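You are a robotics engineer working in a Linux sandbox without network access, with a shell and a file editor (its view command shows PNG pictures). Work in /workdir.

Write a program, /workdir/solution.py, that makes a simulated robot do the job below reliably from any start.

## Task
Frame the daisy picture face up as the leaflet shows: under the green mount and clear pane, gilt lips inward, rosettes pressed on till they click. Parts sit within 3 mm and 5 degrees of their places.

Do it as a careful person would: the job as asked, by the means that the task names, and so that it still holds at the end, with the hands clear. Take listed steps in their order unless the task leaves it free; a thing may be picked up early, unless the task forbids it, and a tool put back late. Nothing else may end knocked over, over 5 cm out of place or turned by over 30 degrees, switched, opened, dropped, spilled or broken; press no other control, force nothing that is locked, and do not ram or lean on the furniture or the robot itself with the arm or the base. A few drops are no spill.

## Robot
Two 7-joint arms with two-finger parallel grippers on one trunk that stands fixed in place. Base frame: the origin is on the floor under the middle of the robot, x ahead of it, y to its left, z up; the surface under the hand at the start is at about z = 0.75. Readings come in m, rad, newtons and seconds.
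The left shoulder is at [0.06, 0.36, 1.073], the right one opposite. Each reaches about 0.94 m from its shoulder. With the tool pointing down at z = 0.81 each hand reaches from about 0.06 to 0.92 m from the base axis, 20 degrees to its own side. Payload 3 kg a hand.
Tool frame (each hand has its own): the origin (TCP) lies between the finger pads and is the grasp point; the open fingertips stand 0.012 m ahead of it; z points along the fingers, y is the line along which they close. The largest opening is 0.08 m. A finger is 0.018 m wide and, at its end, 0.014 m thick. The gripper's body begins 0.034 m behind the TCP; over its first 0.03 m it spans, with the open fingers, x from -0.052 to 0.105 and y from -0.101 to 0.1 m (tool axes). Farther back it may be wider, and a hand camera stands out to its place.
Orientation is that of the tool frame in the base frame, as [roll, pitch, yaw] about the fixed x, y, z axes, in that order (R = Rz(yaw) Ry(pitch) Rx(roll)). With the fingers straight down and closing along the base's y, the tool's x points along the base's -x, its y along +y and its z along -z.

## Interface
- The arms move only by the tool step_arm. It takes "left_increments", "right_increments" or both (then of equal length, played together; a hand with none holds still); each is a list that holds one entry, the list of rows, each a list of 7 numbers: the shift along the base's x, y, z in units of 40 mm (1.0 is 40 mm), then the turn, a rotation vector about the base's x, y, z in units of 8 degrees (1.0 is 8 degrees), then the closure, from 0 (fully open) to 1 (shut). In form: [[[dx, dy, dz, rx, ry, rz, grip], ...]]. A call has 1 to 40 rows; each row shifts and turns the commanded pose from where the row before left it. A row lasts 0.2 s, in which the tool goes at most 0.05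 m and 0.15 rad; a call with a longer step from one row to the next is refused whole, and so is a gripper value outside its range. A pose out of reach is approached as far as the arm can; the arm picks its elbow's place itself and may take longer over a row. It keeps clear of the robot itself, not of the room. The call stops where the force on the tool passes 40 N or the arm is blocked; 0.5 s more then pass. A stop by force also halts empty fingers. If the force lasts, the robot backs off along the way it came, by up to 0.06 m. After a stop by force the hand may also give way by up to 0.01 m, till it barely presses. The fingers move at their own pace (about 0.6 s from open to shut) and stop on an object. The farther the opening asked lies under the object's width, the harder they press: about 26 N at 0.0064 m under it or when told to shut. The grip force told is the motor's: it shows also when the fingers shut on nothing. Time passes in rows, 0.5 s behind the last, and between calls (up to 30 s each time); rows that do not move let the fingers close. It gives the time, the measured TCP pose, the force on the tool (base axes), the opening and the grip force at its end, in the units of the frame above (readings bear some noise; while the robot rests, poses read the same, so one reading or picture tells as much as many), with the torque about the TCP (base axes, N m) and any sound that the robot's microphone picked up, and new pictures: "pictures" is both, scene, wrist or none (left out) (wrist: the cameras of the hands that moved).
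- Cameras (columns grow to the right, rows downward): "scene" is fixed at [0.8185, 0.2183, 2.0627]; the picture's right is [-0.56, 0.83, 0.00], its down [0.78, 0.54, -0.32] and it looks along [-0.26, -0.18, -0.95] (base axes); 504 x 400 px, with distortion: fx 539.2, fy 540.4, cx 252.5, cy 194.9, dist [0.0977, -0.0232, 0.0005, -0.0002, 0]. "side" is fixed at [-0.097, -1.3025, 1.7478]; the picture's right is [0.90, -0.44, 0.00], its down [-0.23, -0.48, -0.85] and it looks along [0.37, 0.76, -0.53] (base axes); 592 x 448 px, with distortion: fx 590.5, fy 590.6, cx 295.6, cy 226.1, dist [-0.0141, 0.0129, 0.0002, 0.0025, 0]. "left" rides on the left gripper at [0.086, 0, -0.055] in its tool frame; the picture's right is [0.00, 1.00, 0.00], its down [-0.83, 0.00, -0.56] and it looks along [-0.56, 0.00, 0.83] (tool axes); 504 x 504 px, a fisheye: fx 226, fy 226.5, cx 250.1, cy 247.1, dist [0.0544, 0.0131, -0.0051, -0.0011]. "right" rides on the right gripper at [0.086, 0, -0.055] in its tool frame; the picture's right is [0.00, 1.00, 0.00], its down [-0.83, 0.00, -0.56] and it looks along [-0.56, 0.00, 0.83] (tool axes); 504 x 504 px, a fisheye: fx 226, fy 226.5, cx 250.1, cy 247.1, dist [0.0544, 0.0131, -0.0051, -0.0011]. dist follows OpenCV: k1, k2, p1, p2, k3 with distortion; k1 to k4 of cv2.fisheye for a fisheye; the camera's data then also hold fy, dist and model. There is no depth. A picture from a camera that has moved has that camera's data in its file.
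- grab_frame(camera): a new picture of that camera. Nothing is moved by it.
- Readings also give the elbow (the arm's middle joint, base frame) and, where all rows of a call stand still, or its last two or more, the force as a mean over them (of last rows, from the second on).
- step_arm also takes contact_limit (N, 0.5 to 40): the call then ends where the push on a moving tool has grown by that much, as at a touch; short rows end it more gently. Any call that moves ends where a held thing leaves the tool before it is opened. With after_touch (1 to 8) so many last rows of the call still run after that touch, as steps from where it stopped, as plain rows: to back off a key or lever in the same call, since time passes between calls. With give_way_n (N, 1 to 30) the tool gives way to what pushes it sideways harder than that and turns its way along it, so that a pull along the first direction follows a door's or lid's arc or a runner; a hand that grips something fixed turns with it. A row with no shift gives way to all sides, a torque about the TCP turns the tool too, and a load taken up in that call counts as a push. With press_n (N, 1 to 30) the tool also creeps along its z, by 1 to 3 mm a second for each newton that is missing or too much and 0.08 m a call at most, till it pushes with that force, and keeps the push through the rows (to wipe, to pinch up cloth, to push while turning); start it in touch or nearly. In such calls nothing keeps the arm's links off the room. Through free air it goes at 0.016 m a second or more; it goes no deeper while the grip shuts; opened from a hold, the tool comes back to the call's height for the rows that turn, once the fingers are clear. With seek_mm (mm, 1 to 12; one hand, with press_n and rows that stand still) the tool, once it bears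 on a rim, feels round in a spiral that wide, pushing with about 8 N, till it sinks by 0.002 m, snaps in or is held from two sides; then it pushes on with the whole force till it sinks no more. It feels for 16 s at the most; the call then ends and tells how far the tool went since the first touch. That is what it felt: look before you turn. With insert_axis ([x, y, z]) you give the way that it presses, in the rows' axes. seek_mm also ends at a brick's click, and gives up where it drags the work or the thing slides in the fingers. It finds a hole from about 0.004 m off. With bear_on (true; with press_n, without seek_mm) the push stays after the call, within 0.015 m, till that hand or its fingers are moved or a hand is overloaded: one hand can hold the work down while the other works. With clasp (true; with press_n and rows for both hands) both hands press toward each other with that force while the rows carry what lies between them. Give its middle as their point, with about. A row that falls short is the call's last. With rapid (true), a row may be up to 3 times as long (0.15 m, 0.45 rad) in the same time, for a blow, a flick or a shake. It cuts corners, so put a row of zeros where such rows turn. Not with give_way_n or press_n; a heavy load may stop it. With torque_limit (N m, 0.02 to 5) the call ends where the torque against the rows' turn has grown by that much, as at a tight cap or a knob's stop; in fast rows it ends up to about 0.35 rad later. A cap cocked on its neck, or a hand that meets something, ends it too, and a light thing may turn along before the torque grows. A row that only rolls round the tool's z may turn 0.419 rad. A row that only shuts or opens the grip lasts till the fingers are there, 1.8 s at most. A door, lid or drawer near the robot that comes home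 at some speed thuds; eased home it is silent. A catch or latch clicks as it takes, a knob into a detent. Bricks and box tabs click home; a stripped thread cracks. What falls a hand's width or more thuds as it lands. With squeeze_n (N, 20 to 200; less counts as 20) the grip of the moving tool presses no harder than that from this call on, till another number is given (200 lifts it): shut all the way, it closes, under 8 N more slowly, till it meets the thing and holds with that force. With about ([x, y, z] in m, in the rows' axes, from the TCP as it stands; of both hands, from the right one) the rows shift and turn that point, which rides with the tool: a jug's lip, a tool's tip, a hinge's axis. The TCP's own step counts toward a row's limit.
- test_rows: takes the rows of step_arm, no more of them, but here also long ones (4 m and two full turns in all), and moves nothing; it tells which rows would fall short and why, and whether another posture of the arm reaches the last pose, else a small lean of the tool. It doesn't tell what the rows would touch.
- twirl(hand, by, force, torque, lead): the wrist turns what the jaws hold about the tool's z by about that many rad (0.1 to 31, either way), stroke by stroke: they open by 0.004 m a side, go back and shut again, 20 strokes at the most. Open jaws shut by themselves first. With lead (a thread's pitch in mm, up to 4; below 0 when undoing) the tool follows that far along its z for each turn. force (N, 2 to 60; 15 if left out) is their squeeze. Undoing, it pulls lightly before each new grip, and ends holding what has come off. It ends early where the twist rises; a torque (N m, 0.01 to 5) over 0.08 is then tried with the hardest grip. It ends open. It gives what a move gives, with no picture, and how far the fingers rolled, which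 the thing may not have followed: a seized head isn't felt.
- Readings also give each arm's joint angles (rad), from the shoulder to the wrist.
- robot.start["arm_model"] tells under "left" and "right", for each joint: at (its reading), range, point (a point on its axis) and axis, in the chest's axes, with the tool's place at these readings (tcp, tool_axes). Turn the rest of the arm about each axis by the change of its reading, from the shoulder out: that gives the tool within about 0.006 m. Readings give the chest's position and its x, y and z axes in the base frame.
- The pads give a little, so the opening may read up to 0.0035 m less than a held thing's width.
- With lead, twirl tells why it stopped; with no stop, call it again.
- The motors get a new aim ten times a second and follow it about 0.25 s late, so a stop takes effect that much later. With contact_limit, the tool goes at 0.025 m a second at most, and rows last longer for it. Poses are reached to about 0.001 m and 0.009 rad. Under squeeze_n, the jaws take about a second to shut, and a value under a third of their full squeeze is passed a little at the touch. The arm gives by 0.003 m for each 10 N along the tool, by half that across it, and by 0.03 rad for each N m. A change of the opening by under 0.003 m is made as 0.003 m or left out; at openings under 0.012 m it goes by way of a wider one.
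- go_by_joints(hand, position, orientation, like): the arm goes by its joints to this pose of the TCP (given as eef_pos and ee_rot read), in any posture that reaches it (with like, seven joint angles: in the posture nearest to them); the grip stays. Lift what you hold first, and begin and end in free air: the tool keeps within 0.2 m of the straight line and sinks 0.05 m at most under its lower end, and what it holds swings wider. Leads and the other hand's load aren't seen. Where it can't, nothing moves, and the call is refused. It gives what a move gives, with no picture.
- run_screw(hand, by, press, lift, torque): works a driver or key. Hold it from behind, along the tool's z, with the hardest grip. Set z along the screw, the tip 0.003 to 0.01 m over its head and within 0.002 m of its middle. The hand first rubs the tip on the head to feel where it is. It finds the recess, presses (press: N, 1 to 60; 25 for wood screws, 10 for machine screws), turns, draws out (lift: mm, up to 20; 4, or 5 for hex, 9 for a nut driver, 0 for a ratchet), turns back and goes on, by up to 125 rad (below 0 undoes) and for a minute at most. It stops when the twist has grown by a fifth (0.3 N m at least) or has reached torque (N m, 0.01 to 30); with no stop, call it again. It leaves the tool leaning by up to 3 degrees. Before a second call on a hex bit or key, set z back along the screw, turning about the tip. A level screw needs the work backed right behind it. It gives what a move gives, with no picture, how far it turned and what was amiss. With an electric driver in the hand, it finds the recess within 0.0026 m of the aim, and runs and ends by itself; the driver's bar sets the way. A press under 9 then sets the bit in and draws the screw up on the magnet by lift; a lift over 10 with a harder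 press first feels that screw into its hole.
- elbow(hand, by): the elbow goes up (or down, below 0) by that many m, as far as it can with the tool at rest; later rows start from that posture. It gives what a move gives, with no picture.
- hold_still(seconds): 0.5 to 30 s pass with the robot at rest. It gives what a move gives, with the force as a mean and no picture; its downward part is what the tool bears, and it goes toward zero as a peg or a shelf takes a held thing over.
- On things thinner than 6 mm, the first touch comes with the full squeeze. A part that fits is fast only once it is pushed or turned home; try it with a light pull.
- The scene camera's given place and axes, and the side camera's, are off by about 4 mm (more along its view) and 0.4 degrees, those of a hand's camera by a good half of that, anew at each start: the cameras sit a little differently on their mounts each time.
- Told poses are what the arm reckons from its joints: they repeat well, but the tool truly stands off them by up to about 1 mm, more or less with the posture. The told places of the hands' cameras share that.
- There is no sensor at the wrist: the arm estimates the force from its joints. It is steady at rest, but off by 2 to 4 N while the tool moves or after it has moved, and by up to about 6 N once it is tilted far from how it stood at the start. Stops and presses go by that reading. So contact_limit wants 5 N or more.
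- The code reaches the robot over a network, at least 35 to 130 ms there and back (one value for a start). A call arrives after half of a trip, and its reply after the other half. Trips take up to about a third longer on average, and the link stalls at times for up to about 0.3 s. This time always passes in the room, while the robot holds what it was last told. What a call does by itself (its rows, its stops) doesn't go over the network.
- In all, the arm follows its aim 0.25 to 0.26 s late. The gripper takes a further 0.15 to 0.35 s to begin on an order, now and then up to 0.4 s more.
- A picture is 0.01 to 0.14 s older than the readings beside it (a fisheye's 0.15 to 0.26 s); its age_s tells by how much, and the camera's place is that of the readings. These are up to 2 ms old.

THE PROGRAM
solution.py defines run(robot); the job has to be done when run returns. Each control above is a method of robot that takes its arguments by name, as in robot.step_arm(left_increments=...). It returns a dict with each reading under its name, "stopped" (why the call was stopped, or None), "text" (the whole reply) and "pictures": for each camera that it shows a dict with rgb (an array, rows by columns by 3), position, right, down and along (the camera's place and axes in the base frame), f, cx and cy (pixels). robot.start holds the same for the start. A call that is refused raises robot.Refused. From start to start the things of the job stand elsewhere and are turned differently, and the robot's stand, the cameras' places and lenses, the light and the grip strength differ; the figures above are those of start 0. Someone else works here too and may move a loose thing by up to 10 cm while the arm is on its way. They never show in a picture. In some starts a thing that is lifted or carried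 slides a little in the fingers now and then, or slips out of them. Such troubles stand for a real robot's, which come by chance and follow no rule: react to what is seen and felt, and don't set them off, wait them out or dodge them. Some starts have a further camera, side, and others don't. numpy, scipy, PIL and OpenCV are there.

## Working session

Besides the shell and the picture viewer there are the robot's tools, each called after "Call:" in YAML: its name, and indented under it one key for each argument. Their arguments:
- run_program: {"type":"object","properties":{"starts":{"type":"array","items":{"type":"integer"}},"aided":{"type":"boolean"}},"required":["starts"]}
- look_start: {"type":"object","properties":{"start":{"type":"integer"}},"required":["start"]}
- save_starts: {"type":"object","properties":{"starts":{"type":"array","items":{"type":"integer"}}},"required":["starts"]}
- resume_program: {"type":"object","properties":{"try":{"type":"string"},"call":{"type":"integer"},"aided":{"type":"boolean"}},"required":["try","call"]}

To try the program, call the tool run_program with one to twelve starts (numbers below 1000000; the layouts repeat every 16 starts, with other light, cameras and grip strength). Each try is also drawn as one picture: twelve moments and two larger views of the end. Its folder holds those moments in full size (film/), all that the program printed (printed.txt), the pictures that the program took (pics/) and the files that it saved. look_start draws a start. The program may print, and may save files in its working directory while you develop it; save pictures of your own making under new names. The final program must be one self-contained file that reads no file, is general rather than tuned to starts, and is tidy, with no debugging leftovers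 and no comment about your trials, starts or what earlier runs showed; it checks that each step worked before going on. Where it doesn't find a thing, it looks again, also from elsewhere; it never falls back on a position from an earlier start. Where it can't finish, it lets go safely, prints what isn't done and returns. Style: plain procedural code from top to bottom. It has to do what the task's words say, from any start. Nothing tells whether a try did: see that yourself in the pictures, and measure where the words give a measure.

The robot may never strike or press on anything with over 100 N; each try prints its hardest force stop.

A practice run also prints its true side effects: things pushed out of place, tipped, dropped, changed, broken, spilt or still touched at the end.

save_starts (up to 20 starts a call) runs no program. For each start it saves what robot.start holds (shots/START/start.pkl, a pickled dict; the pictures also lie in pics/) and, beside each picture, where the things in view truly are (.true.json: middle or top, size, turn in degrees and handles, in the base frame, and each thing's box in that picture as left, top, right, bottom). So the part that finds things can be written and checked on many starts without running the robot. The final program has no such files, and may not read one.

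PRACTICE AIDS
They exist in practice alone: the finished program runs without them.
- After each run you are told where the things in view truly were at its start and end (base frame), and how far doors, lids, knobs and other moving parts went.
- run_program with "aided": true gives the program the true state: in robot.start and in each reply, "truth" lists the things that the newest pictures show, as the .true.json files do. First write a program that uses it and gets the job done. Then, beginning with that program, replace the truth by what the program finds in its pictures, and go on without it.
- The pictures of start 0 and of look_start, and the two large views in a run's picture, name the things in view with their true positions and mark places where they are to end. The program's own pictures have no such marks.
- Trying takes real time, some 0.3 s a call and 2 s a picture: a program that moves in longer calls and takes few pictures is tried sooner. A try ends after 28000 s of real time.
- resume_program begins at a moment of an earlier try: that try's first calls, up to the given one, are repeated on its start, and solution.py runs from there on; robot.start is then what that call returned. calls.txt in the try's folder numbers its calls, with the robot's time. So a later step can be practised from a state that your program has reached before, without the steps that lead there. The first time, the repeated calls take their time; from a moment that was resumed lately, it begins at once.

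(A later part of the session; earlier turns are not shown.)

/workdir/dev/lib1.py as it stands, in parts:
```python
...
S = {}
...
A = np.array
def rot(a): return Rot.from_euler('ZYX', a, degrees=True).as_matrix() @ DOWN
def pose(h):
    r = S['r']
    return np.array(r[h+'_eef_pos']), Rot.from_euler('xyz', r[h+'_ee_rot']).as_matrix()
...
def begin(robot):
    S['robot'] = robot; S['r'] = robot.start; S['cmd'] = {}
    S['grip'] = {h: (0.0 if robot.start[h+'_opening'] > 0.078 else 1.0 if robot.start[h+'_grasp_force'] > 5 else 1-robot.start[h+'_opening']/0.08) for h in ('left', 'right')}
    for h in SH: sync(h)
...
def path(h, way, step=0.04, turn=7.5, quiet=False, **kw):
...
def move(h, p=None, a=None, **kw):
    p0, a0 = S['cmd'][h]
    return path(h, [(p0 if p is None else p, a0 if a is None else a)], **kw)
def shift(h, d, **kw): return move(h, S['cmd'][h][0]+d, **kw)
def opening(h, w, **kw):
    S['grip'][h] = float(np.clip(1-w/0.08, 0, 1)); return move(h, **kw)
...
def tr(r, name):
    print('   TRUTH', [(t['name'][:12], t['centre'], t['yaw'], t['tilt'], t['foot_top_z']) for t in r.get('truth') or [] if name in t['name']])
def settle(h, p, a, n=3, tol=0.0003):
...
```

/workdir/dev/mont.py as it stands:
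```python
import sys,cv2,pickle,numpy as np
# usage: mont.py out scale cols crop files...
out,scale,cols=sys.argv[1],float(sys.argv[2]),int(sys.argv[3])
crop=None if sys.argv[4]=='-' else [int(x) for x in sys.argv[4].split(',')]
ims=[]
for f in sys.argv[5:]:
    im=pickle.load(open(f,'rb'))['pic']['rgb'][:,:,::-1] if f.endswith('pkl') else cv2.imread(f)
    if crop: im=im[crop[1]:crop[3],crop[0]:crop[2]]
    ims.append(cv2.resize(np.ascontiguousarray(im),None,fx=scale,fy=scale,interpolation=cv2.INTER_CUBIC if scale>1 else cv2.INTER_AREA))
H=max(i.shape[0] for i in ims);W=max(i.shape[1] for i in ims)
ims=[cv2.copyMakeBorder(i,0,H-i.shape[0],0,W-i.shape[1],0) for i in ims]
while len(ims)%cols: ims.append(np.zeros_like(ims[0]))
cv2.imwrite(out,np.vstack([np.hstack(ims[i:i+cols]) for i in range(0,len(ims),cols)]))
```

```bash
cd /workdir; R=runs/007_start0; head -42 $R/printed.txt | sed "s/, ('long frame r', \[0.518[^)]*)//" | cut -c1-150 ; python3 dev/mont.py pics/a.png 1 4 0,0,504,420 $R/long[02u4].pkl $R/rosette[02u4].pkl
```

```text
l [0.625  0.0009 0.8739] [  0.   0. -48.] err [ 0.6 -0.   1. ] [-0.1   0.23 -0.21] F [-0.1, 2.5, 0.0] op 0.0019 26.0
   TRUTH [('finished dai', [0.625, -0.052, 0.827], -91.0, 42, [0.769, 0.884])]
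   TRUTH [('finished dai', [0.624, -0.032, 0.779], -90.0, 7, [0.768, 0.79])]
   TRUTH [('finished dai', [0.624, -0.031, 0.769], -90.0, 0, [0.768, 0.77])]
l [0.625  0.0009 0.8759] [  0.   0. -48.] err [0.4 0.2 0.1] [-0.1   0.11 -0.15] F [1.3, 1.8, 1.1] op 0.0019 25.6
   TRUTH [('window mount', [0.625, -0.052, 0.828], -90.0, 42, [0.771, 0.885])]
   TRUTH [('window mount', [0.625, -0.032, 0.781], -90.0, 7, [0.77, 0.792])]
   TRUTH [('window mount', [0.625, -0.031, 0.771], -90.0, 0, [0.77, 0.772])]
l [0.625  0.0009 0.8779] [  0.   0. -48.] err [ 0.3 -0.3  0.5] [-0.22 -0.11 -0.32] F [1.4, 1.7, -1.0] op 0.0019 26.2
   TRUTH [('acrylic pane', [0.625, -0.052, 0.831], -90.0, 42, [0.774, 0.888])]
   TRUTH [('acrylic pane', [0.625, -0.032, 0.783], -90.0, 7, [0.772, 0.793])]
   TRUTH [('acrylic pane', [0.625, -0.031, 0.773], -90.0, 0, [0.772, 0.774])]
l [0.5  0.35 1.05] [0. 0. 0.] err [ 0.3 -0.2  0.8] [-0.21  0.17 -0.09] F [-0.5, -0.9, 0.6] op 0.0798 0.1
r [ 0.68   -0.265   0.7812] [90.  0.  0.] err [ 0.2  0.4 -0.3] [ 0.11 -0.09 -0.01] F [-1.5, 0.6, -1.0] op 0.0213 26.0
r [ 0.68   -0.265   0.8212] [90.  0.  0.] err [-1.  -0.2 -0.1] [ 0.11 -0.09 -0.01] F [0.6, -0.2, -1.9] op 0.0213 26.5
   TRUTH [('long frame r', [0.68, -0.265, 0.81], -90.0, 0, [0.803, 0.817])]
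r [ 0.5  -0.12  1.  ] [0. 0. 0.] err [ 0.  -0.4  0.2] [ 0.09  0.17 -0.32] F [0.6, 0.2, -1.7] op 0.0213 25.9
r [ 0.5  -0.08  1.  ] [ 0.  0. 75.] err [-0.1  0.5  0.1] [ 0.21  0.23 -0.03] F [2.2, 1.9, -1.7] op 0.0213 26.3
l [0.5  0.2  0.95] [0. 0. 0.] err [ 0.3 -1.   0.9] [ 0.09  0.29 -0.09] F [-2.3, 0.7, 1.6] op 0.0798 0.2
l [0.56 0.03 0.96] [  0.   0. -80.] err [ 0.9 -0.7  1.4] [ 0.04 -0.   -0.26] F [0.1, 2.2, -1.5] op 0.0798 0.1
l [0.5  0.35 1.05] [0. 0. 0.] err [ 0.4 -0.2  1.9] [-0.09  0.4  -0.09] F [-1.3, -0.7, 0.3] op 0.0798 0.0
r [ 0.5  -0.12  1.  ] [0. 0. 0.] err [-0.4  0.5 -0.5] [ 0.09  0.11 -0.32] F [0.7, 1.2, -1.6] op 0.0213 25.7
r [ 0.694  -0.03    0.8122] [90.  0.  0.] err [0.2 0.3 0.3] [-0.23  0.02 -0.18] F [-0.8, 1.0, -1.6] op 0.0213 25.9
   TRUTH [('long frame r', [0.694, -0.03, 0.792], -90.0, 0, [0.784, 0.8])]
r [ 0.694  -0.03    0.7862] [90.  0.  0.] err [ 0.2 -0.2  1.1] [ 0.29 -0.09 -0.3 ] F [0.0, 1.2, 1.6] op 0.0213 26.0
   TRUTH [('long frame r', [0.695, -0.03, 0.776], -90.0, 0, [0.768, 0.783])]
r [ 0.694  -0.03    0.7832] [90.  0.  0.] err [ 0.3 -0.2  3.7] [ 0.29 -0.09 -0.3 ] F [-2.0, 0.0, 7.3] op 0.0213 26.5
   TRUTH [('long frame r', [0.695, -0.03, 0.775], -90.0, 0, [0.768, 0.782])]
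   TRUTH [('long frame r', [0.694, -0.03, 0.775], -90.0, 0, [0.768, 0.782])]
r [ 0.634 -0.236  0.777] [0. 0. 0.] err [ 0.4 -0.1 -0.6] [ 0.09  0.4  -0.09] F [-0.3, 0.9, 0.1] op 0.0285 25.7
r [ 0.634 -0.236  0.827] [0. 0. 0.] err [-0.7  0.  -0.4] [ 0.09  0.4  -0.09] F [0.8, 0.7, -2.0] op 0.0285 25.9
   TRUTH [('corner roset', [0.446, 0.095, 0.763], -108.0, 38, [0.747, 0.78]), ('corner roset', [0.447, -0.065, 0.764], 141.0, 40, [0.746, 0.781]), ('c
r [ 0.5  -0.12  1.  ] [0. 0. 0.] err [-0.2  0.1 -0.5] [-0.21  0.4   0.32] F [0.7, 1.3, -0.3] op 0.0285 25.8
r [ 0.5  -0.08  1.  ] [ 0.  0. 75.] err [0.6 0.4 0.1] [0.09 0.   0.32] F [0.4, 2.1, -0.9] op 0.0285 26.2
l [0.5  0.2  0.95] [0. 0. 0.] err [ 0.1 -0.5  1.4] [ 0.09  0.52 -0.09] F [-1.6, -0.4, 0.1] op 0.0798 0.1
l [0.56 0.03 0.96] [  0.   0. -80.] err [ 1.2 -1.7  1.6] [-0.08 -0.29 -0.26] F [0.3, 2.1, -1.5] op 0.0798 0.1
l [0.5  0.35 1.05] [0. 0. 0.] err [ 0.1 -1.5  1.6] [ 0.02  0.29 -0.03] F [-1.3, -0.3, 0.3] op 0.0798 0.0
r [ 0.5  -0.12  1.  ] [0. 0. 0.] err [ 0.1 -0.2 -0.7] [-0.21  0.52  0.03] F [1.0, 1.4, -0.9] op 0.0285 25.9
r [ 0.695 -0.12   0.817] [0. 0. 0.] err [0.5 0.5 0.4] [0.09 0.4  0.09] F [-0.8, 0.1, -0.5] op 0.0285 25.9
   TRUTH [('corner roset', [0.446, 0.095, 0.763], -108.0, 38, [0.747, 0.78]), ('corner roset', [0.447, -0.065, 0.764], 141.0, 40, [0.746, 0.781]), ('c
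r [ 0.695 -0.12   0.796] [0. 0. 0.] err [ 0.1 -0.5  1.8] [0.32 0.   0.09] F [-1.4, 0.7, 2.8] op 0.0285 25.9
   TRUTH [('corner roset', [0.446, 0.095, 0.763], -108.0, 38, [0.747, 0.78]), ('corner roset', [0.447, -0.065, 0.764], 141.0, 40, [0.746, 0.781]), ('c
```

View /workdir/pics/a.png

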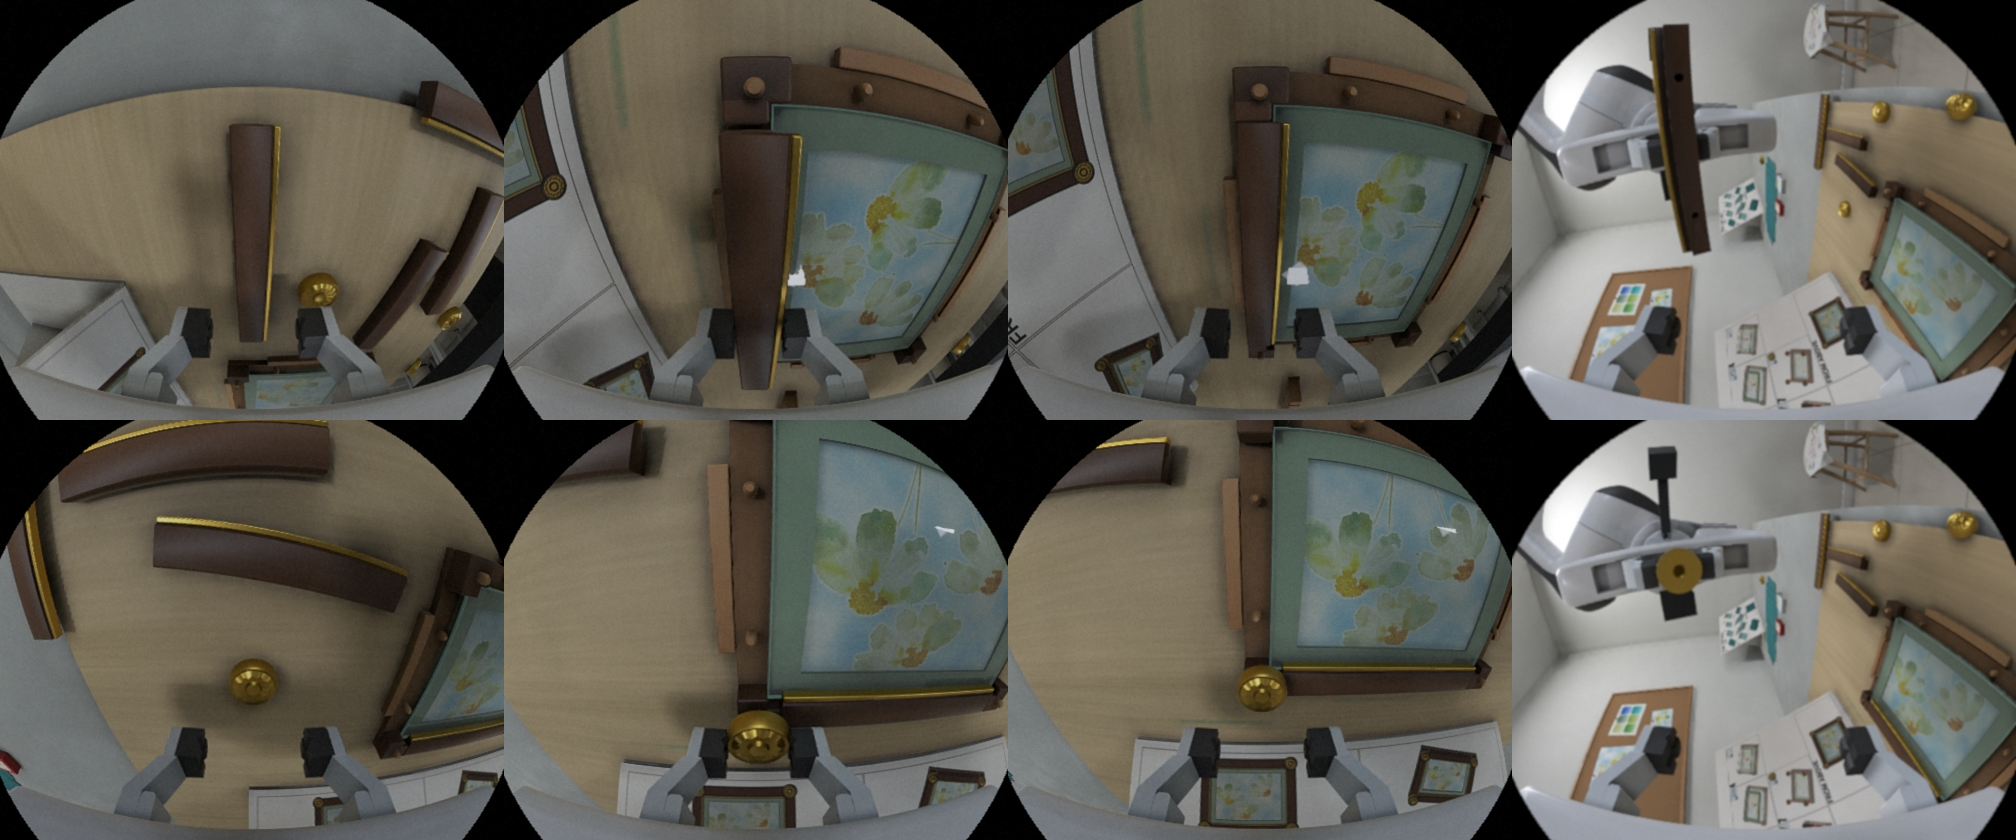

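```bash
cd /workdir; cat > dev/e7.py <<'E'
def things():
    r = S['robot'].test_rows(left_increments=[[[0]*7]])
    return r['truth']
def look(h):
    r = S['robot'].grab_frame(camera='scene'); return r['truth']
def inhand(h, name, tag):
    p, R = pose(h)
    T = [t for t in S['robot'].grab_frame(camera=h)['truth'] if name in t['name']]
    if not T: print('  ', tag, name, 'not seen'); return
    t = min(T, key=lambda t: np.linalg.norm(A(t['centre'])-p))
    print('  ', tag, name, 't', S['r']['clock'], np.round(R.T @ (A(t['centre'])-p)*1000, 1), 'yaw', round((t['yaw']-S['cmd'][h][1][0])%180), 'tilt', t['tilt'], 'op', S['r'][h+'_opening'], S['r'][h+'_grasp_force'])
def lay(B, ytop, k, name):
    h = 'left'
    L = 0.168; inset = 0.012; s = L - inset
    opening(h, 0.03, quiet=True)
    g = A([B[0]-0.01, ytop, 0.935-inset])
    path(h, [(g+[0, 0, 0.06], [0, 0, 0])], quiet=True); settle(h, g+[0, 0, 0.06], [0, 0, 0], 1); move(h, g, step=0.02, quiet=True)
    opening(h, 0, quiet=True)
    inhand(h, name, 'grip')
    shift(h, [0, 0, 0.05], step=0.01, quiet=True)
    al = 42.
    floor = 0.768 + 0.002*k
    def tcp(x, y, z, al, yaw=0):
        a = [yaw, 0, -(90-al)]
        return A([B[0]+0.064+x, B[1]+y, z]) - rot(a) @ A([-0.064, 0, s]), a
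    path(h, [tcp(0, 0.07, 0.83, 90), tcp(0, -0.06, 0.80, al)], step=0.03, turn=5, quiet=True)
    path(h, [tcp(-0.004, -0.072, floor+0.0035, al, -4)], step=0.01, quiet=True)
    settle(h, *tcp(-0.004, -0.072, floor+0.0035, al, -4), 1)
    inhand(h, name, 'over')
    path(h, [tcp(-0.004, -0.0825, floor+0.0035, al, -4), tcp(0.002, -0.0825, floor+0.0035, al, -4), tcp(0.002, -0.0825, floor+0.0035, al, 0),
             tcp(0, -0.0835, floor+0.003, al, 0), tcp(0, -0.085, floor+0.0015, al, 0)], step=0.002, turn=1, quiet=True)
    opening(h, 0.012, quiet=True)
    piv = A([B[0], B[1]-0.0845, floor])
    def at(al, th, w, zc):
        e = piv + L*A([0, np.cos(np.radians(al)), np.sin(np.radians(al))])
        a = [0, 0, -th]
        return e - rot(a) @ A([0, w/2, zc]), a, 1-w/0.08
    path(h, [at(39, 46, 0.024, -0.004)]+[at(al_, 46-(39-al_)*0.3, min(0.08, 0.024+(39-al_)*0.004), -0.004+(39-al_)*0.0003) for al_ in np.arange(37, 5, -2.)], step=0.02, quiet=True)
    shift(h, [0, 0.012, 0], step=0.001, quiet=True)
    shift(h, [0, -0.01, 0.06], quiet=True)
    move(h, [B[0], B[1]+0.12, 1.0], [0, 0, 0], quiet=True)
    tr(S['robot'].grab_frame(camera=h), name)

def carry(B, t):
    name = t['name']; c = A(t['centre']); rail = 'rail' in name
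    h = 'right' if c[1] < B[1] else 'left'
    if c[0]-B[0] > 0.12 or t['tilt'] > 5: return
    ty = (t['yaw']+60) % 180 - 60 if rail else 0
    opening(h, 0.04, quiet=True)
    z = c[2]+0.0122 if rail else c[2]+0.009
    move(h, [*c[:2], 0.98 if h == 'left' else 0.86], [ty, 0, 0], quiet=True)
    move(h, [*c[:2], z+0.04], [ty, 0, 0], quiet=True); settle(h, [*c[:2], z+0.04], [ty, 0, 0], 1)
    T = [u for u in S['robot'].grab_frame(camera=h)['truth'] if name in u['name']]
    u = min(T, key=lambda u: np.linalg.norm(A(u['centre'])-c))
    if np.linalg.norm(A(u['centre'])-c) > 0.003:
        print('MOVED', S['r']['clock'], t, u); return
    move(h, [*c[:2], z], step=0.01, quiet=True)
    opening(h, 0, quiet=True)
    inhand(h, name, 'grip')
    shift(h, [0, 0, 0.04], step=0.01, quiet=True)
    move(h, [B[0], B[1], z+0.04], quiet=True)
    inhand(h, name, 'over')
    move(h, [*c[:2], z+0.04], quiet=True)
    inhand(h, name, 'back')
    move(h, [*c[:2], z+0.001], step=0.01, quiet=True)
    opening(h, 0.04, quiet=True)
    shift(h, [0, 0, 0.08], quiet=True)
    if h == 'left': move(h, [0.45, 0.35, 1.05], [0, 0, 0], quiet=True)

def run(robot):
    begin(robot)
    T = robot.start['truth']
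    B = A([t for t in T if t['name'] == 'frame back'][0]['centre']); B[2] = 0.768
    move('right', [0.45, -0.4, 1.0], [0, 0, 0], quiet=True)
    lay(B, B[1]+0.197, 0, 'daisy')
    lay(B, B[1]+0.258, 1, 'mount')
    lay(B, B[1]+0.297, 2, 'pane')
    move('left', [0.45, 0.35, 1.05], [0, 0, 0], quiet=True)
    for t in T:
        if 'rail' in t['name'] or 'rosette' in t['name']:
            if t['centre'][1] > B[1]: move('right', [0.45, -0.4, 1.0], [0, 0, 0], quiet=True)
            carry(B, t)
E
cat dev/lib1.py dev/e7.py > solution.py
```

```text
(no output)
```

Call:
run_program:
  starts: [1,2,3,4,5,6]
  aided: true

```text
start 1: the program ran to its end; ended at 196 s after 155 calls; force stops 2, the hardest at 58 N; side effects: none; picture: runs/008_start1/film.png
truly, at the start (base frame, m): frame back middle [0.525, 0.02, 0.775], turned -90.0 degrees; finished daisy picture middle [0.515, 0.219, 0.851], turned 90.0 degrees; window mount middle [0.515, 0.274, 0.851], turned -90.0 degrees; acrylic pane middle [0.515, 0.319, 0.851], turned 90.0 degrees; long frame rail middle [0.649, -0.228, 0.769], turned 171.0 degrees; long frame rail middle [0.545, -0.119, 0.769], turned 4.0 degrees; short frame rail middle [0.47, -0.215, 0.769], turned -90.0 degrees; short frame rail middle [0.381, -0.194, 0.769], turned 125.0 degrees; corner rosette middle [0.365, 0.166, 0.768], turned 109.0 degrees; corner rosette middle [0.349, 0.069, 0.765], turned -86.0 degrees; corner rosette middle [0.367, -0.007, 0.768], turned -172.0 degrees; corner rosette middle [0.375, -0.075, 0.768], turned -132.0 degrees; framing drawing board middle [0.615, 0.02, 0.773], turned -90.0 degrees; leaflet middle [0.772, 0.02, 0.895], turned -90.0 degrees
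truly, at the end (base frame, m): frame back middle [0.526, 0.02, 0.775], turned -90.0 degrees; finished daisy picture middle [0.525, 0.019, 0.769], turned -90.0 degrees; window mount middle [0.525, 0.019, 0.771], turned -90.0 degrees; acrylic pane middle [0.525, 0.019, 0.773], turned -90.0 degrees; long frame rail middle [0.649, -0.228, 0.769], turned 171.0 degrees; long frame rail middle [0.545, -0.119, 0.769], turned 4.0 degrees; short frame rail middle [0.47, -0.215, 0.769], turned -90.0 degrees; short frame rail middle [0.381, -0.193, 0.769], turned 125.0 degrees; corner rosette middle [0.364, 0.165, 0.768], turned 111.0 degrees; corner rosette middle [0.349, 0.069, 0.765], turned -86.0 degrees; corner rosette middle [0.367, -0.007, 0.768], turned -169.0 degrees; corner rosette middle [0.375, -0.075, 0.768], turned -132.0 degrees; framing drawing board middle [0.615, 0.02, 0.773], turned -90.0 degrees; leaflet middle [0.772, 0.02, 0.895], turned -90.0 degrees
ar: 1, the hardest at 40 N']
   TEXT ['stops so far: 1, the hardest at 40 N']
   TEXT ['stops so far: 1, the hardest at 40 N']
   TEXT ['stops so far: 1, the hardest at 40 N']
   grip corner rosette t 150.8 [0.7 0.1 8.1] yaw 109 tilt 0 op 0.0274 37.1
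   TEXT ['stops so far: 1, the hardest at 40 N']
   TEXT ['stops so far: 1, the hardest at 40 N']
   over corner rosette t 154.0 [ 0.9 -0.4  8.4] yaw 109 tilt 0 op 0.0274 36.6
   TEXT ['stops so far: 1, the hardest at 40 N']
   back corner rosette t 155.8 [ 0.5  0.4 12.6] yaw 112 tilt 2 op 0.027 36.9
   TEXT ['stops so far: 2, the hardest at 58 N', 'stopped in row 4 (left hand): the force on the tool passed its limit at 58 N (the readings are from after the stop); the commanded pose is now the measured one']
   TEXT ['stops so far: 2, the hardest at 58 N']
   TEXT ['stops so far: 2, the hardest at 58 N']
   TEXT ['stops so far: 2, the hardest at 58 N']
   TEXT ['stops so far: 2, the hardest at 58 N']
   TEXT ['stops so far: 2, the hardest at 58 N']
   TEXT ['stops so far: 2, the hardest at 58 N']
   TEXT ['stops so far: 2, the hardest at 58 N']
   TEXT ['stops so far: 2, the hardest at 58 N']
   TEXT ['stops so far: 2, the hardest at 58 N']
   grip corner rosette t 170.2 [ 0.3 -0.4  9.4] yaw 8 tilt 0 op 0.0282 37.1
   TEXT ['stops so far: 2, the hardest at 58 N']
   TEXT ['stops so far: 2, the hardest at 58 N']
   over corner rosette t 173.2 [ 0.7 -0.4  9.2] yaw 11 tilt 0 op 0.0278 36.6
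   TEXT ['stops so far: 2, the hardest at 58 N']
   back corner rosette t 174.8 [-0.2 -0.3  8.7] yaw 11 tilt 0 op 0.0278 36.4
   TEXT ['stops so far: 2, the hardest at 58 N']
   TEXT ['stops so far: 2, the hardest at 58 N']
   TEXT ['stops so far: 2, the hardest at 58 N']
   TEXT ['stops so far: 2, the hardest at 58 N']
   TEXT ['stops so far: 2, the hardest at 58 N']
   TEXT ['stops so far: 2, the hardest at 58 N']
   TEXT ['stops so far: 2, the hardest at 58 N']
   TEXT ['stops so far: 2, the hardest at 58 N']
   grip corner rosette t 186.0 [ 0.5 -0.1  8.3] yaw 48 tilt 0 op 0.0285 37.5
   TEXT ['stops so far: 2, the hardest at 58 N']
   TEXT ['stops so far: 2, the hardest at 58 N']
   over corner rosette t 189.1 [ 0.1 -0.2  9. ] yaw 48 tilt 0 op 0.0285 37.2
   TEXT ['stops so far: 2, the hardest at 58 N']
   back corner rosette t 191.5 [ 0.2 -0.3  8.5] yaw 48 tilt 0 op 0.0285 36.9
   TEXT ['stops so far: 2, the hardest at 58 N']
   TEXT ['stops so far: 2, the hardest at 58 N']
   TEXT ['stops so far: 2, the hardest at 58 N']

start 2: the program ran to its end; ended at 209 s after 170 calls; force stops 1, the hardest at 40 N; side effects: none; picture: runs/008_start2/film.png
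truly, at the start (base frame, m): frame back middle [0.625, 0.07, 0.775], turned -90.0 degrees; finished daisy picture middle [0.615, 0.269, 0.851], turned 90.0 degrees; window mount middle [0.615, 0.324, 0.851], turned -90.0 degrees; acrylic pane middle [0.615, 0.369, 0.851], turned 90.0 degrees; long frame rail middle [0.758, -0.207, 0.769], turned 10.0 degrees; long frame rail middle [0.625, -0.165, 0.769], turned -90.0 degrees; short frame rail middle [0.57, -0.165, 0.769], turned -90.0 degrees; short frame rail middle [0.499, -0.224, 0.769], turned -69.0 degrees; corner rosette middle [0.496, 0.241, 0.768], turned 113.0 degrees; corner rosette middle [0.495, -0.019, 0.768], turned -104.0 degrees; corner rosette middle [0.464, 0.048, 0.768], turned 47.0 degrees; corner rosette middle [0.676, -0.108, 0.768], turned 127.0 degrees; framing drawing board middle [0.715, 0.07, 0.773], turned -90.0 degrees; leaflet middle [0.872, 0.07, 0.895], turned -90.0 degrees
truly, at the end (base frame, m): frame back middle [0.626, 0.069, 0.775], turned -90.0 degrees; finished daisy picture middle [0.625, 0.069, 0.769], turned -90.0 degrees; window mount middle [0.625, 0.069, 0.771], turned -90.0 degrees; acrylic pane middle [0.625, 0.069, 0.773], turned -90.0 degrees; long frame rail middle [0.758, -0.207, 0.769], turned 10.0 degrees; long frame rail middle [0.624, -0.165, 0.769], turned -90.0 degrees; short frame rail middle [0.569, -0.165, 0.769], turned -90.0 degrees; short frame rail middle [0.498, -0.224, 0.769], turned -69.0 degrees; corner rosette middle [0.496, 0.241, 0.768], turned 113.0 degrees; corner rosette middle [0.496, -0.019, 0.768], turned -104.0 degrees; corner rosette middle [0.464, 0.047, 0.768], turned 47.0 degrees; corner rosette middle [0.677, -0.107, 0.768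], turned 127.0 degrees; framing drawing board middle [0.715, 0.07, 0.773], turned -90.0 degrees; leaflet middle [0.872, 0.07, 0.895], turned -90.0 degrees
   TEXT ['stops so far: 1, the hardest at 40 N']
   TEXT ['stops so far: 1, the hardest at 40 N']
   TEXT ['stops so far: 1, the hardest at 40 N']
   TEXT ['stops so far: 1, the hardest at 40 N']
   TEXT ['stops so far: 1, the hardest at 40 N']
   TEXT ['stops so far: 1, the hardest at 40 N']
   TEXT ['stops so far: 1, the hardest at 40 N']
   TEXT ['stops so far: 1, the hardest at 40 N']
   TEXT ['stops so far: 1, the hardest at 40 N']
   grip corner rosette t 171.2 [-0.1  0.8  8.6] yaw 76 tilt 0 op 0.0278 23.7
   TEXT ['stops so far: 1, the hardest at 40 N']
   TEXT ['stops so far: 1, the hardest at 40 N']
   over corner rosette t 174.0 [-0.7  1.2  9.4] yaw 76 tilt 0 op 0.0278 24.2
   TEXT ['stops so far: 1, the hardest at 40 N']
   back corner rosette t 175.5 [-0.7  0.4  8.9] yaw 76 tilt 0 op 0.0278 23.6
   TEXT ['stops so far: 1, the hardest at 40 N']
   TEXT ['stops so far: 1, the hardest at 40 N']
   TEXT ['stops so far: 1, the hardest at 40 N']
   TEXT ['stops so far: 1, the hardest at 40 N']
   TEXT ['stops so far: 1, the hardest at 40 N']
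   TEXT ['stops so far: 1, the hardest at 40 N']
   TEXT ['stops so far: 1, the hardest at 40 N']
   TEXT ['stops so far: 1, the hardest at 40 N']
   grip corner rosette t 185.3 [0.9 0.5 7.7] yaw 47 tilt 0 op 0.0286 23.7
   TEXT ['stops so far: 1, the hardest at 40 N']
   TEXT ['stops so far: 1, the hardest at 40 N']
   over corner rosette t 188.3 [1.  0.8 8.6] yaw 47 tilt 0 op 0.0286 23.9
   TEXT ['stops so far: 1, the hardest at 40 N']
   back corner rosette t 190.0 [1.1 0.2 8.1] yaw 47 tilt 0 op 0.0286 23.6
   TEXT ['stops so far: 1, the hardest at 40 N']
   TEXT ['stops so far: 1, the hardest at 40 N']
   TEXT ['stops so far: 1, the hardest at 40 N']
   TEXT ['stops so far: 1, the hardest at 40 N']
   TEXT ['stops so far: 1, the hardest at 40 N']
   TEXT ['stops so far: 1, the hardest at 40 N']
   TEXT ['stops so far: 1, the hardest at 40 N']
   TEXT ['stops so far: 1, the hardest at 40 N']
   grip corner rosette t 200.8 [-0.7  0.9  8.2] yaw 127 tilt 0 op 0.0283 24.5
   TEXT ['stops so far: 1, the hardest at 40 N']
   TEXT ['stops so far: 1, the hardest at 40 N']
   over corner rosette t 203.8 [-1.5  1.3  8.7] yaw 127 tilt 0 op 0.0283 23.6
   TEXT ['stops so far: 1, the hardest at 40 N']
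   back corner rosette t 205.5 [-1.   0.6  7.7] yaw 127 tilt 0 op 0.0283 24.0
   TEXT ['stops so far: 1, the hardest at 40 N']
   TEXT ['stops so far: 1, the hardest at 40 N']
   TEXT ['stops so far: 1, the hardest at 40 N']

start 3: the program ran to its end; ended at 200 s after 158 calls; force stops 0; side effects: none; picture: runs/008_start3/film.png
truly, at the start (base frame, m): frame back middle [0.525, 0.07, 0.775], turned -90.0 degrees; finished daisy picture middle [0.515, 0.268, 0.851], turned 90.0 degrees; window mount middle [0.515, 0.324, 0.851], turned -90.0 degrees; acrylic pane middle [0.515, 0.368, 0.851], turned 90.0 degrees; long frame rail middle [0.628, -0.239, 0.769], turned 20.0 degrees; long frame rail middle [0.525, -0.165, 0.769], turned -90.0 degrees; short frame rail middle [0.457, -0.152, 0.769], turned -124.0 degrees; short frame rail middle [0.361, -0.208, 0.769], turned 107.0 degrees; corner rosette middle [0.396, 0.233, 0.768], turned 26.0 degrees; corner rosette middle [0.384, -0.022, 0.768], turned -180.0 degrees; corner rosette middle [0.464, -0.067, 0.768], turned 86.0 degrees; corner rosette middle [0.347, -0.114, 0.763], turned -151.0 degrees; leaflet middle [0.772, 0.07, 0.895], turned -90.0 degrees; framing drawing board middle [0.615, 0.07, 0.773], turned -90.0 degrees
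truly, at the end (base frame, m): frame back middle [0.525, 0.069, 0.775], turned -90.0 degrees; finished daisy picture middle [0.525, 0.069, 0.769], turned -90.0 degrees; window mount middle [0.525, 0.069, 0.771], turned -90.0 degrees; acrylic pane middle [0.525, 0.069, 0.773], turned -90.0 degrees; long frame rail middle [0.628, -0.239, 0.769], turned 20.0 degrees; long frame rail middle [0.524, -0.165, 0.769], turned -90.0 degrees; short frame rail middle [0.457, -0.152, 0.769], turned -124.0 degrees; short frame rail middle [0.362, -0.208, 0.769], turned 107.0 degrees; corner rosette middle [0.428, 0.287, 0.768], turned 21.0 degrees; corner rosette middle [0.384, -0.022, 0.768], turned 180.0 degrees; corner rosette middle [0.464, -0.067, 0.768], turned 86.0 degrees; corner rosette middle [0.347, -0.114, 0.763], turned -151.0 degrees; framing drawing board middle [0.615, 0.07, 0.773], turned -90.0 degrees; leaflet middle [0.772, 0.07, 0.895], turned -90.0 degrees
truly, parts that move: teal gift box left front ear turns from 90 (shut) to 0 (open) degrees: 0 at the start, 0 to 0 on the way, 0 at the end
   grip daisy t 8.2 [ 0.1  1.2 70.2] yaw 90 tilt 91 op 0.0021 28.6
   over daisy t 15.5 [ 0.1  0.1 70.3] yaw 90 tilt 42 op 0.0021 28.9
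   TRUTH [('finished dai', [0.524, 0.069, 0.769], -90.0, 0, [0.768, 0.77]), ('daisy card s', [0.64, -0.607, 0.759], -93.0, 0, [0.75, 0.768])]
   grip mount t 36.8 [-0.1 -3.9 72.3] yaw 90 tilt 87 op 0.0021 29.5
   over mount t 44.7 [ 0.1  0.2 71.5] yaw 90 tilt 42 op 0.0021 28.7
   TRUTH [('window mount', [0.525, 0.069, 0.771], -90.0, 0, [0.77, 0.772])]
   grip pane t 66.4 [-0.1  1.3 70.6] yaw 90 tilt 91 op 0.0021 28.9
   over pane t 74.5 [-0.4  0.4 71. ] yaw 90 tilt 42 op 0.0021 29.2
   TRUTH [('acrylic pane', [0.525, 0.069, 0.773], -90.0, 0, [0.772, 0.774])]
   grip long frame rail t 99.3 [ 0.1  0.6 11.3] yaw 0 tilt 0 op 0.0213 28.9
   over long frame rail t 103.3 [ 0.5  0.4 12. ] yaw 0 tilt 0 op 0.0213 29.6
   back long frame rail t 105.8 [-0.3 -0.2 12.1] yaw 0 tilt 0 op 0.0213 29.2
   grip long frame rail t 117.3 [-0.3 -0.  12.3] yaw 0 tilt 0 op 0.0213 28.9
   over long frame rail t 120.8 [-0.3  0.3 10.8] yaw 0 tilt 0 op 0.0213 29.1
   back long frame rail t 122.8 [ 0.1 -0.4 11.2] yaw 0 tilt 0 op 0.0213 29.1
   grip short frame rail t 133.3 [ 0.6  0.6 11. ] yaw 0 tilt 0 op 0.0213 28.7
   over short frame rail t 136.6 [-0.7  0.2 11.7] yaw 0 tilt 1 op 0.0213 29.2
   back short frame rail t 138.6 [ 1.1  0.2 10.9] yaw 0 tilt 1 op 0.0213 29.3
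   grip short frame rail t 149.5 [-0.7 -0.1 10.4] yaw 0 tilt 0 op 0.0213 28.7
   over short frame rail t 153.5 [-1.4  0.2 12. ] yaw 0 tilt 0 op 0.0213 28.7
   back short frame rail t 156.0 [-0.8 -0.1 11.2] yaw 0 tilt 0 op 0.0213 29.3
MOVED 168.4 {'name': 'corner rosette', 'centre': [0.396, 0.233, 0.768], 'size': [0.03, 0.03, 0.012], 'yaw': 26.0, 'tilt': 0, 'foot_top_z': [0.762, 0.774]} {'name': 'corner rosette', 'centre': [0.428, 0.287, 0.768], 'size': [0.03, 0.03, 0.012], 'yaw': 21.0, 'tilt': 0, 'foot_top_z': [0.762, 0.774]}
   grip corner rosette t 176.8 [-0.7 -0.2  8.9] yaw 0 tilt 0 op 0.0283 29.1
   over corner rosette t 179.9 [-1.1  0.5  8.9] yaw 0 tilt 0 op 0.0283 28.7
   back corner rosette t 181.7 [-0.9  0.7  7.8] yaw 0 tilt 0 op 0.0283 28.9
   grip corner rosette t 191.8 [ 0.3 -0.3  8.9] yaw 86 tilt 0 op 0.0283 29.4
   over corner rosette t 194.7 [-0.2  0.9  9.9] yaw 86 tilt 0 op 0.0283 29.0
   back corner rosette t 196.2 [0.5 0.6 9.2] yaw 86 tilt 0 op 0.0283 29.2

start 4: the program ran to its end; ended at 188 s after 137 calls; force stops 4, the hardest at 110 N; side effects: fr rosette3 on the floor; picture: runs/008_start4/film.png
truly, at the start (base frame, m): frame back middle [0.575, -0.08, 0.775], turned -90.0 degrees; finished daisy picture middle [0.565, 0.119, 0.851], turned 90.0 degrees; window mount middle [0.565, 0.174, 0.851], turned -90.0 degrees; acrylic pane middle [0.565, 0.219, 0.851], turned 90.0 degrees; long frame rail middle [0.645, -0.342, 0.769], turned 94.0 degrees; long frame rail middle [0.565, -0.342, 0.769], turned 88.0 degrees; short frame rail middle [0.514, -0.298, 0.769], turned -77.0 degrees; short frame rail middle [0.465, -0.315, 0.769], turned -90.0 degrees; corner rosette middle [0.461, 0.282, 0.756], turned -51.0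 degrees; corner rosette middle [0.434, -0.06, 0.768], turned -176.0 degrees; corner rosette middle [0.417, -0.321, 0.768], turned 166.0 degrees; corner rosette middle [0.398, -0.123, 0.764], turned 106.0 degrees; framing drawing board middle [0.665, -0.08, 0.773], turned -90.0 degrees; leaflet middle [0.822, -0.08, 0.895], turned -90.0 degrees
truly, at the end (base frame, m): frame back middle [0.498, 0.126, 0.775], turned -96.0 degrees; finished daisy picture middle [0.498, 0.125, 0.769], turned -96.0 degrees; window mount middle [0.498, 0.125, 0.771], turned -96.0 degrees; acrylic pane middle [0.498, 0.125, 0.773], turned -96.0 degrees; long frame rail middle [0.54, -0.142, 0.769], turned 88.0 degrees; long frame rail middle [0.456, -0.134, 0.769], turned 82.0 degrees; short frame rail middle [0.429, -0.083, 0.773], turned -103.0 degrees; short frame rail middle [0.365, -0.098, 0.769], turned -96.0 degrees; corner rosette middle [0.452, 0.477, 0.756], turned -171.0 degrees; corner rosette middle [0.36, 0.159, 0.768], turned 178.0 degrees; corner rosette middle [0.307, -0.097, 0.768], turned 164.0 degrees; corner rosette middle [0.242, -0.106, 0.006], turned 100.0 degrees; framing drawing board middle [0.587, 0.117, 0.773], turned -96.0 degrees; leaflet middle [0.743, 0.101, 0.895], turned -96.0 degrees
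op 0.0212 34.0
   TEXT ['stops so far: 2, the hardest at 81 N', 'stopped in row 4 (right hand): the force on the tool passed its limit at 43 N (the readings are from after the stop); the commanded pose is now the measured one']
   TEXT ['stops so far: 2, the hardest at 81 N']
   TEXT ['stops so far: 2, the hardest at 81 N']
   TEXT ['stops so far: 2, the hardest at 81 N']
   TEXT ['stops so far: 2, the hardest at 81 N']
   TEXT ['stops so far: 2, the hardest at 81 N']
   TEXT ['stops so far: 2, the hardest at 81 N']
   TEXT ['stops so far: 3, the hardest at 110 N', 'stopped in row 4 (left hand): the force on the tool passed its limit at 110 N (the readings are from after the stop); the commanded pose is now the measured one']
   TEXT ['stops so far: 3, the hardest at 110 N']
   grip corner rosette t 160.7 [-0.3 -0.1 19. ] yaw 129 tilt 0 op 0.0 26.0
   TEXT ['stops so far: 3, the hardest at 110 N']
   TEXT ['stops so far: 3, the hardest at 110 N']
   over corner rosette t 165.6 [141.   19.5  36.2] yaw 4 tilt 0 op 0.0 26.2
   TEXT ['heard: thud', 'stops so far: 3, the hardest at 110 N']
   back corner rosette t 168.4 [  99.4 -145.5   36.3] yaw 179 tilt 0 op 0.0 26.3
   TEXT ['stops so far: 4, the hardest at 110 N', 'stopped in row 4 (left hand): the force on the tool passed its limit at 44 N (the readings are from after the stop); the commanded pose is now the measured one']
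   TEXT ['stops so far: 4, the hardest at 110 N']
   TEXT ['stops so far: 4, the hardest at 110 N']
   TEXT ['stops so far: 4, the hardest at 110 N']
   TEXT ['stops so far: 4, the hardest at 110 N']
   TEXT ['stops so far: 4, the hardest at 110 N']
   TEXT ['stops so far: 4, the hardest at 110 N']
   TEXT ['stops so far: 4, the hardest at 110 N']
MOVED 183.0 {'name': 'corner rosette', 'centre': [0.434, -0.06, 0.768], 'size': [0.03, 0.03, 0.012], 'yaw': -176.0, 'tilt': 0, 'foot_top_z': [0.762, 0.774]} {'name': 'corner rosette', 'centre': [0.307, -0.097, 0.768], 'size': [0.03, 0.03, 0.012], 'yaw': 164.0, 'tilt': 0, 'foot_top_z': [0.762, 0.774]}
   TEXT ['stops so far: 4, the hardest at 110 N']
   TEXT ['stops so far: 4, the hardest at 110 N']
   TEXT ['stops so far: 4, the hardest at 110 N']
MOVED 187.6 {'name': 'corner rosette', 'centre': [0.417, -0.321, 0.768], 'size': [0.03, 0.03, 0.012], 'yaw': 166.0, 'tilt': 0, 'foot_top_z': [0.762, 0.774]} {'name': 'corner rosette', 'centre': [0.307, -0.097, 0.768], 'size': [0.03, 0.03, 0.012], 'yaw': 164.0, 'tilt': 0, 'foot_top_z': [0.762, 0.774]}

start 5: the program ran to its end; ended at 194 s after 159 calls; force stops 1, the hardest at 48 N; side effects: none; picture: runs/008_start5/film.png
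truly, at the start (base frame, m): frame back middle [0.625, -0.08, 0.775], turned -90.0 degrees; finished daisy picture middle [0.615, 0.119, 0.851], turned 90.0 degrees; window mount middle [0.615, 0.174, 0.851], turned -90.0 degrees; acrylic pane middle [0.615, 0.219, 0.851], turned 90.0 degrees; long frame rail middle [0.693, -0.289, 0.769], turned -104.0 degrees; long frame rail middle [0.628, -0.387, 0.769], turned -83.0 degrees; short frame rail middle [0.568, -0.394, 0.769], turned 100.0 degrees; short frame rail middle [0.496, -0.359, 0.769], turned -116.0 degrees; corner rosette middle [0.649, 0.28, 0.756], turned 25.0 degrees; corner rosette middle [0.449, -0.2, 0.765], turned -2.0 degrees; corner rosette middle [0.512, -0.192, 0.768], turned 90.0 degrees; corner rosette middle [0.557, -0.25, 0.768], turned 162.0 degrees; framing drawing board middle [0.715, -0.08, 0.773], turned -90.0 degrees; leaflet middle [0.872, -0.08, 0.895], turned -90.0 degrees
truly, at the end (base frame, m): frame back middle [0.629, -0.081, 0.775], turned -91.0 degrees; finished daisy picture middle [0.628, -0.081, 0.769], turned -91.0 degrees; window mount middle [0.628, -0.081, 0.771], turned -91.0 degrees; acrylic pane middle [0.628, -0.081, 0.773], turned -91.0 degrees; long frame rail middle [0.707, -0.336, 0.769], turned -105.0 degrees; long frame rail middle [0.628, -0.388, 0.769], turned -84.0 degrees; short frame rail middle [0.569, -0.395, 0.769], turned 100.0 degrees; short frame rail middle [0.498, -0.36, 0.769], turned -116.0 degrees; corner rosette middle [0.65, 0.279, 0.756], turned 25.0 degrees; corner rosette middle [0.45, -0.201, 0.764], turned -5.0 degrees; corner rosette middle [0.515, -0.192, 0.768], turned 89.0 degrees; corner rosette middle [0.559, -0.249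, 0.768], turned 162.0 degrees; framing drawing board middle [0.719, -0.081, 0.773], turned -91.0 degrees; leaflet middle [0.875, -0.082, 0.895], turned -90.0 degrees
2 [-0.7  0.2 15.2] yaw 0 tilt 0 op 0.0208 37.9
   back short frame rail t 137.5 [-0.7  0.1 14.4] yaw 0 tilt 0 op 0.0208 38.2
   TEXT ['stops so far: 1, the hardest at 48 N', 'stopped in row 4 (left hand): the force on the tool passed its limit at 48 N (the readings are from after the stop); the commanded pose is now the measured one']
   TEXT ['stops so far: 1, the hardest at 48 N']
   grip corner rosette t 151.7 [-0.3  0.2 19.2] yaw 25 tilt 0 op 0.0 29.5
   TEXT ['stops so far: 1, the hardest at 48 N']
   TEXT ['stops so far: 1, the hardest at 48 N']
   over corner rosette t 155.7 [ 112.5 -111.6   36.9] yaw 90 tilt 0 op 0.0 28.7
   TEXT ['stops so far: 1, the hardest at 48 N']
   back corner rosette t 158.3 [-1.  -0.1 49.5] yaw 25 tilt 0 op 0.0 29.4
   TEXT ['stops so far: 1, the hardest at 48 N']
   TEXT ['stops so far: 1, the hardest at 48 N']
   TEXT ['stops so far: 1, the hardest at 48 N']
   TEXT ['stops so far: 1, the hardest at 48 N']
   TEXT ['stops so far: 1, the hardest at 48 N']
   TEXT ['stops so far: 1, the hardest at 48 N']
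   TEXT ['stops so far: 1, the hardest at 48 N']
   TEXT ['stops so far: 1, the hardest at 48 N']
   TEXT ['stops so far: 1, the hardest at 48 N']
   grip corner rosette t 171.8 [-2.3 -0.2  8.1] yaw 89 tilt 0 op 0.0285 37.7
   TEXT ['stops so far: 1, the hardest at 48 N']
   TEXT ['stops so far: 1, the hardest at 48 N']
   over corner rosette t 174.5 [-2.6  0.4  9.1] yaw 89 tilt 0 op 0.0285 38.0
   TEXT ['stops so far: 1, the hardest at 48 N']
   back corner rosette t 176.0 [-3.1 -0.2  8. ] yaw 89 tilt 0 op 0.0285 38.4
   TEXT ['stops so far: 1, the hardest at 48 N']
   TEXT ['stops so far: 1, the hardest at 48 N']
   TEXT ['stops so far: 1, the hardest at 48 N']
   TEXT ['stops so far: 1, the hardest at 48 N']
   TEXT ['stops so far: 1, the hardest at 48 N']
   TEXT ['stops so far: 1, the hardest at 48 N']
   TEXT ['stops so far: 1, the hardest at 48 N']
   TEXT ['stops so far: 1, the hardest at 48 N']
   grip corner rosette t 185.5 [-2.  -0.5  7.8] yaw 162 tilt 0 op 0.0274 37.8
   TEXT ['stops so far: 1, the hardest at 48 N']
   TEXT ['stops so far: 1, the hardest at 48 N']
   over corner rosette t 188.5 [-2.  -0.1  8.2] yaw 162 tilt 0 op 0.0274 38.3
   TEXT ['stops so far: 1, the hardest at 48 N']
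   back corner rosette t 190.1 [-2.3 -0.   8.3] yaw 162 tilt 0 op 0.0274 38.0
   TEXT ['stops so far: 1, the hardest at 48 N']
   TEXT ['stops so far: 1, the hardest at 48 N']
   TEXT ['stops so far: 1, the hardest at 48 N']

start 6: the program ran to its end; ended at 220 s after 171 calls; force stops 0; side effects: none; picture: runs/008_start6/film.png
truly, at the start (base frame, m): frame back middle [0.525, 0.07, 0.775], turned -90.0 degrees; finished daisy picture middle [0.515, 0.269, 0.851], turned 90.0 degrees; window mount middle [0.515, 0.324, 0.851], turned -90.0 degrees; acrylic pane middle [0.515, 0.369, 0.851], turned 90.0 degrees; long frame rail middle [0.638, -0.241, 0.769], turned 76.0 degrees; long frame rail middle [0.525, -0.165, 0.769], turned -90.0 degrees; short frame rail middle [0.47, -0.165, 0.769], turned -90.0 degrees; short frame rail middle [0.415, -0.165, 0.769], turned -90.0 degrees; corner rosette middle [0.654, 0.416, 0.756], turned -40.0 degrees; corner rosette middle [0.391, 0.102, 0.768], turned -90.0 degrees; corner rosette middle [0.356, 0.029, 0.768], turned 116.0 degrees; corner rosette middle [0.382, -0.064, 0.768], turned -60.0 degrees; leaflet middle [0.772, 0.07, 0.895], turned -90.0 degrees; framing drawing board middle [0.615, 0.07, 0.773], turned -90.0 degrees
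truly, at the end (base frame, m): frame back middle [0.526, 0.069, 0.775], turned -90.0 degrees; finished daisy picture middle [0.525, 0.069, 0.769], turned -90.0 degrees; window mount middle [0.525, 0.069, 0.771], turned -90.0 degrees; acrylic pane middle [0.525, 0.069, 0.773], turned -90.0 degrees; long frame rail middle [0.638, -0.241, 0.769], turned 76.0 degrees; long frame rail middle [0.525, -0.131, 0.769], turned -90.0 degrees; short frame rail middle [0.471, -0.165, 0.769], turned -90.0 degrees; short frame rail middle [0.415, -0.164, 0.769], turned -90.0 degrees; corner rosette middle [0.654, 0.416, 0.756], turned -40.0 degrees; corner rosette middle [0.391, 0.102, 0.768], turned -90.0 degrees; corner rosette middle [0.356, 0.03, 0.768], turned 117.0 degrees; corner rosette middle [0.382, -0.064, 0.768], turned -60.0 degrees; framing drawing board middle [0.615, 0.07, 0.773], turned -90.0 degrees; leaflet middle [0.772, 0.07, 0.895], turned -90.0 degrees
truly, parts that move: teal gift box left front ear turns from 90 (shut) to 0 (open) degrees: 0 at the start, 0 to 0 on the way, 0 at the end
   grip daisy t 8.2 [ 0.3  1.6 71.4] yaw 90 tilt 91 op 0.0019 24.6
   over daisy t 15.7 [ 0.3  0.5 71.2] yaw 90 tilt 42 op 0.0019 24.8
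   TRUTH [('finished dai', [0.524, 0.069, 0.769], -90.0, 0, [0.768, 0.77]), ('daisy card s', [0.64, -0.607, 0.759], -93.0, 0, [0.75, 0.768])]
   grip mount t 37.1 [ 0.  -3.4 72.5] yaw 90 tilt 87 op 0.0019 24.9
   over mount t 45.0 [ 0.5  0.  71.9] yaw 90 tilt 42 op 0.0019 24.3
   TRUTH [('window mount', [0.526, 0.069, 0.771], -90.0, 0, [0.77, 0.772])]
   grip pane t 67.2 [-0.4  1.1 71.7] yaw 90 tilt 91 op 0.0019 24.9
   over pane t 75.3 [ 0.3  0.4 70.9] yaw 90 tilt 42 op 0.0019 24.8
   TRUTH [('acrylic pane', [0.525, 0.069, 0.773], -90.0, 0, [0.772, 0.774])]
   grip long frame rail t 102.0 [-0.2  0.4 11.5] yaw 0 tilt 0 op 0.0214 25.1
   over long frame rail t 106.1 [-1.3  0.7 11.3] yaw 0 tilt 0 op 0.0214 25.0
   back long frame rail t 108.7 [ 0.5 -0.3 12.5] yaw 0 tilt 0 op 0.0214 25.1
   grip long frame rail t 119.5 [-0.6  0.4 11. ] yaw 0 tilt 1 op 0.0214 24.9
   TEXT ['stopped in row 3 (right hand): the held thing left the tool; the commanded pose is now the measured one']
   over long frame rail t 122.3 [66.1  0.4 52.3] yaw 0 tilt 0 op 0.0 17.6
   back long frame rail t 123.6 [-33.6  -0.1  52.2] yaw 0 tilt 0 op 0.0 17.5
   grip short frame rail t 134.5 [ 0.3  0.5 10.2] yaw 0 tilt 0 op 0.0214 24.9
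   over short frame rail t 138.3 [ 0.5  0.2 10.7] yaw 0 tilt 0 op 0.0214 24.8
   back short frame rail t 140.4 [-0.2  0.1 13.5] yaw 0 tilt 0 op 0.0214 25.0
   grip short frame rail t 150.9 [-0.3 -0.2 10.5] yaw 0 tilt 0 op 0.0214 24.4
   over short frame rail t 154.5 [-0.8  0.5 10.8] yaw 0 tilt 0 op 0.0214 24.9
   back short frame rail t 156.7 [-0.3 -0.3 10.9] yaw 0 tilt 0 op 0.0214 25.5
   grip corner rosette t 175.1 [ 0.3 -0.   8.2] yaw 90 tilt 0 op 0.0285 25.1
   over corner rosette t 178.1 [0.4 0.3 8.7] yaw 90 tilt 0 op 0.0285 24.9
   back corner rosette t 179.6 [-0.2  0.3  8.4] yaw 90 tilt 0 op 0.0285 25.4
   grip corner rosette t 195.7 [-0.4  0.3  8. ] yaw 117 tilt 0 op 0.0276 25.2
   over corner rosette t 198.9 [-1.  -0.6  9.6] yaw 117 tilt 0 op 0.0276 24.8
   back corner rosette t 200.6 [-0.3  0.8  7.7] yaw 117 tilt 0 op 0.0276 24.9
   grip corner rosette t 211.3 [0.1 0.3 8.7] yaw 120 tilt 0 op 0.0276 25.0
   over corner rosette t 214.5 [0.4 0.4 9. ] yaw 120 tilt 0 op 0.0276 25.0
   back corner rosette t 216.3 [0.2 0.6 9.3] yaw 120 tilt 0 op 0.0276 25.8
```

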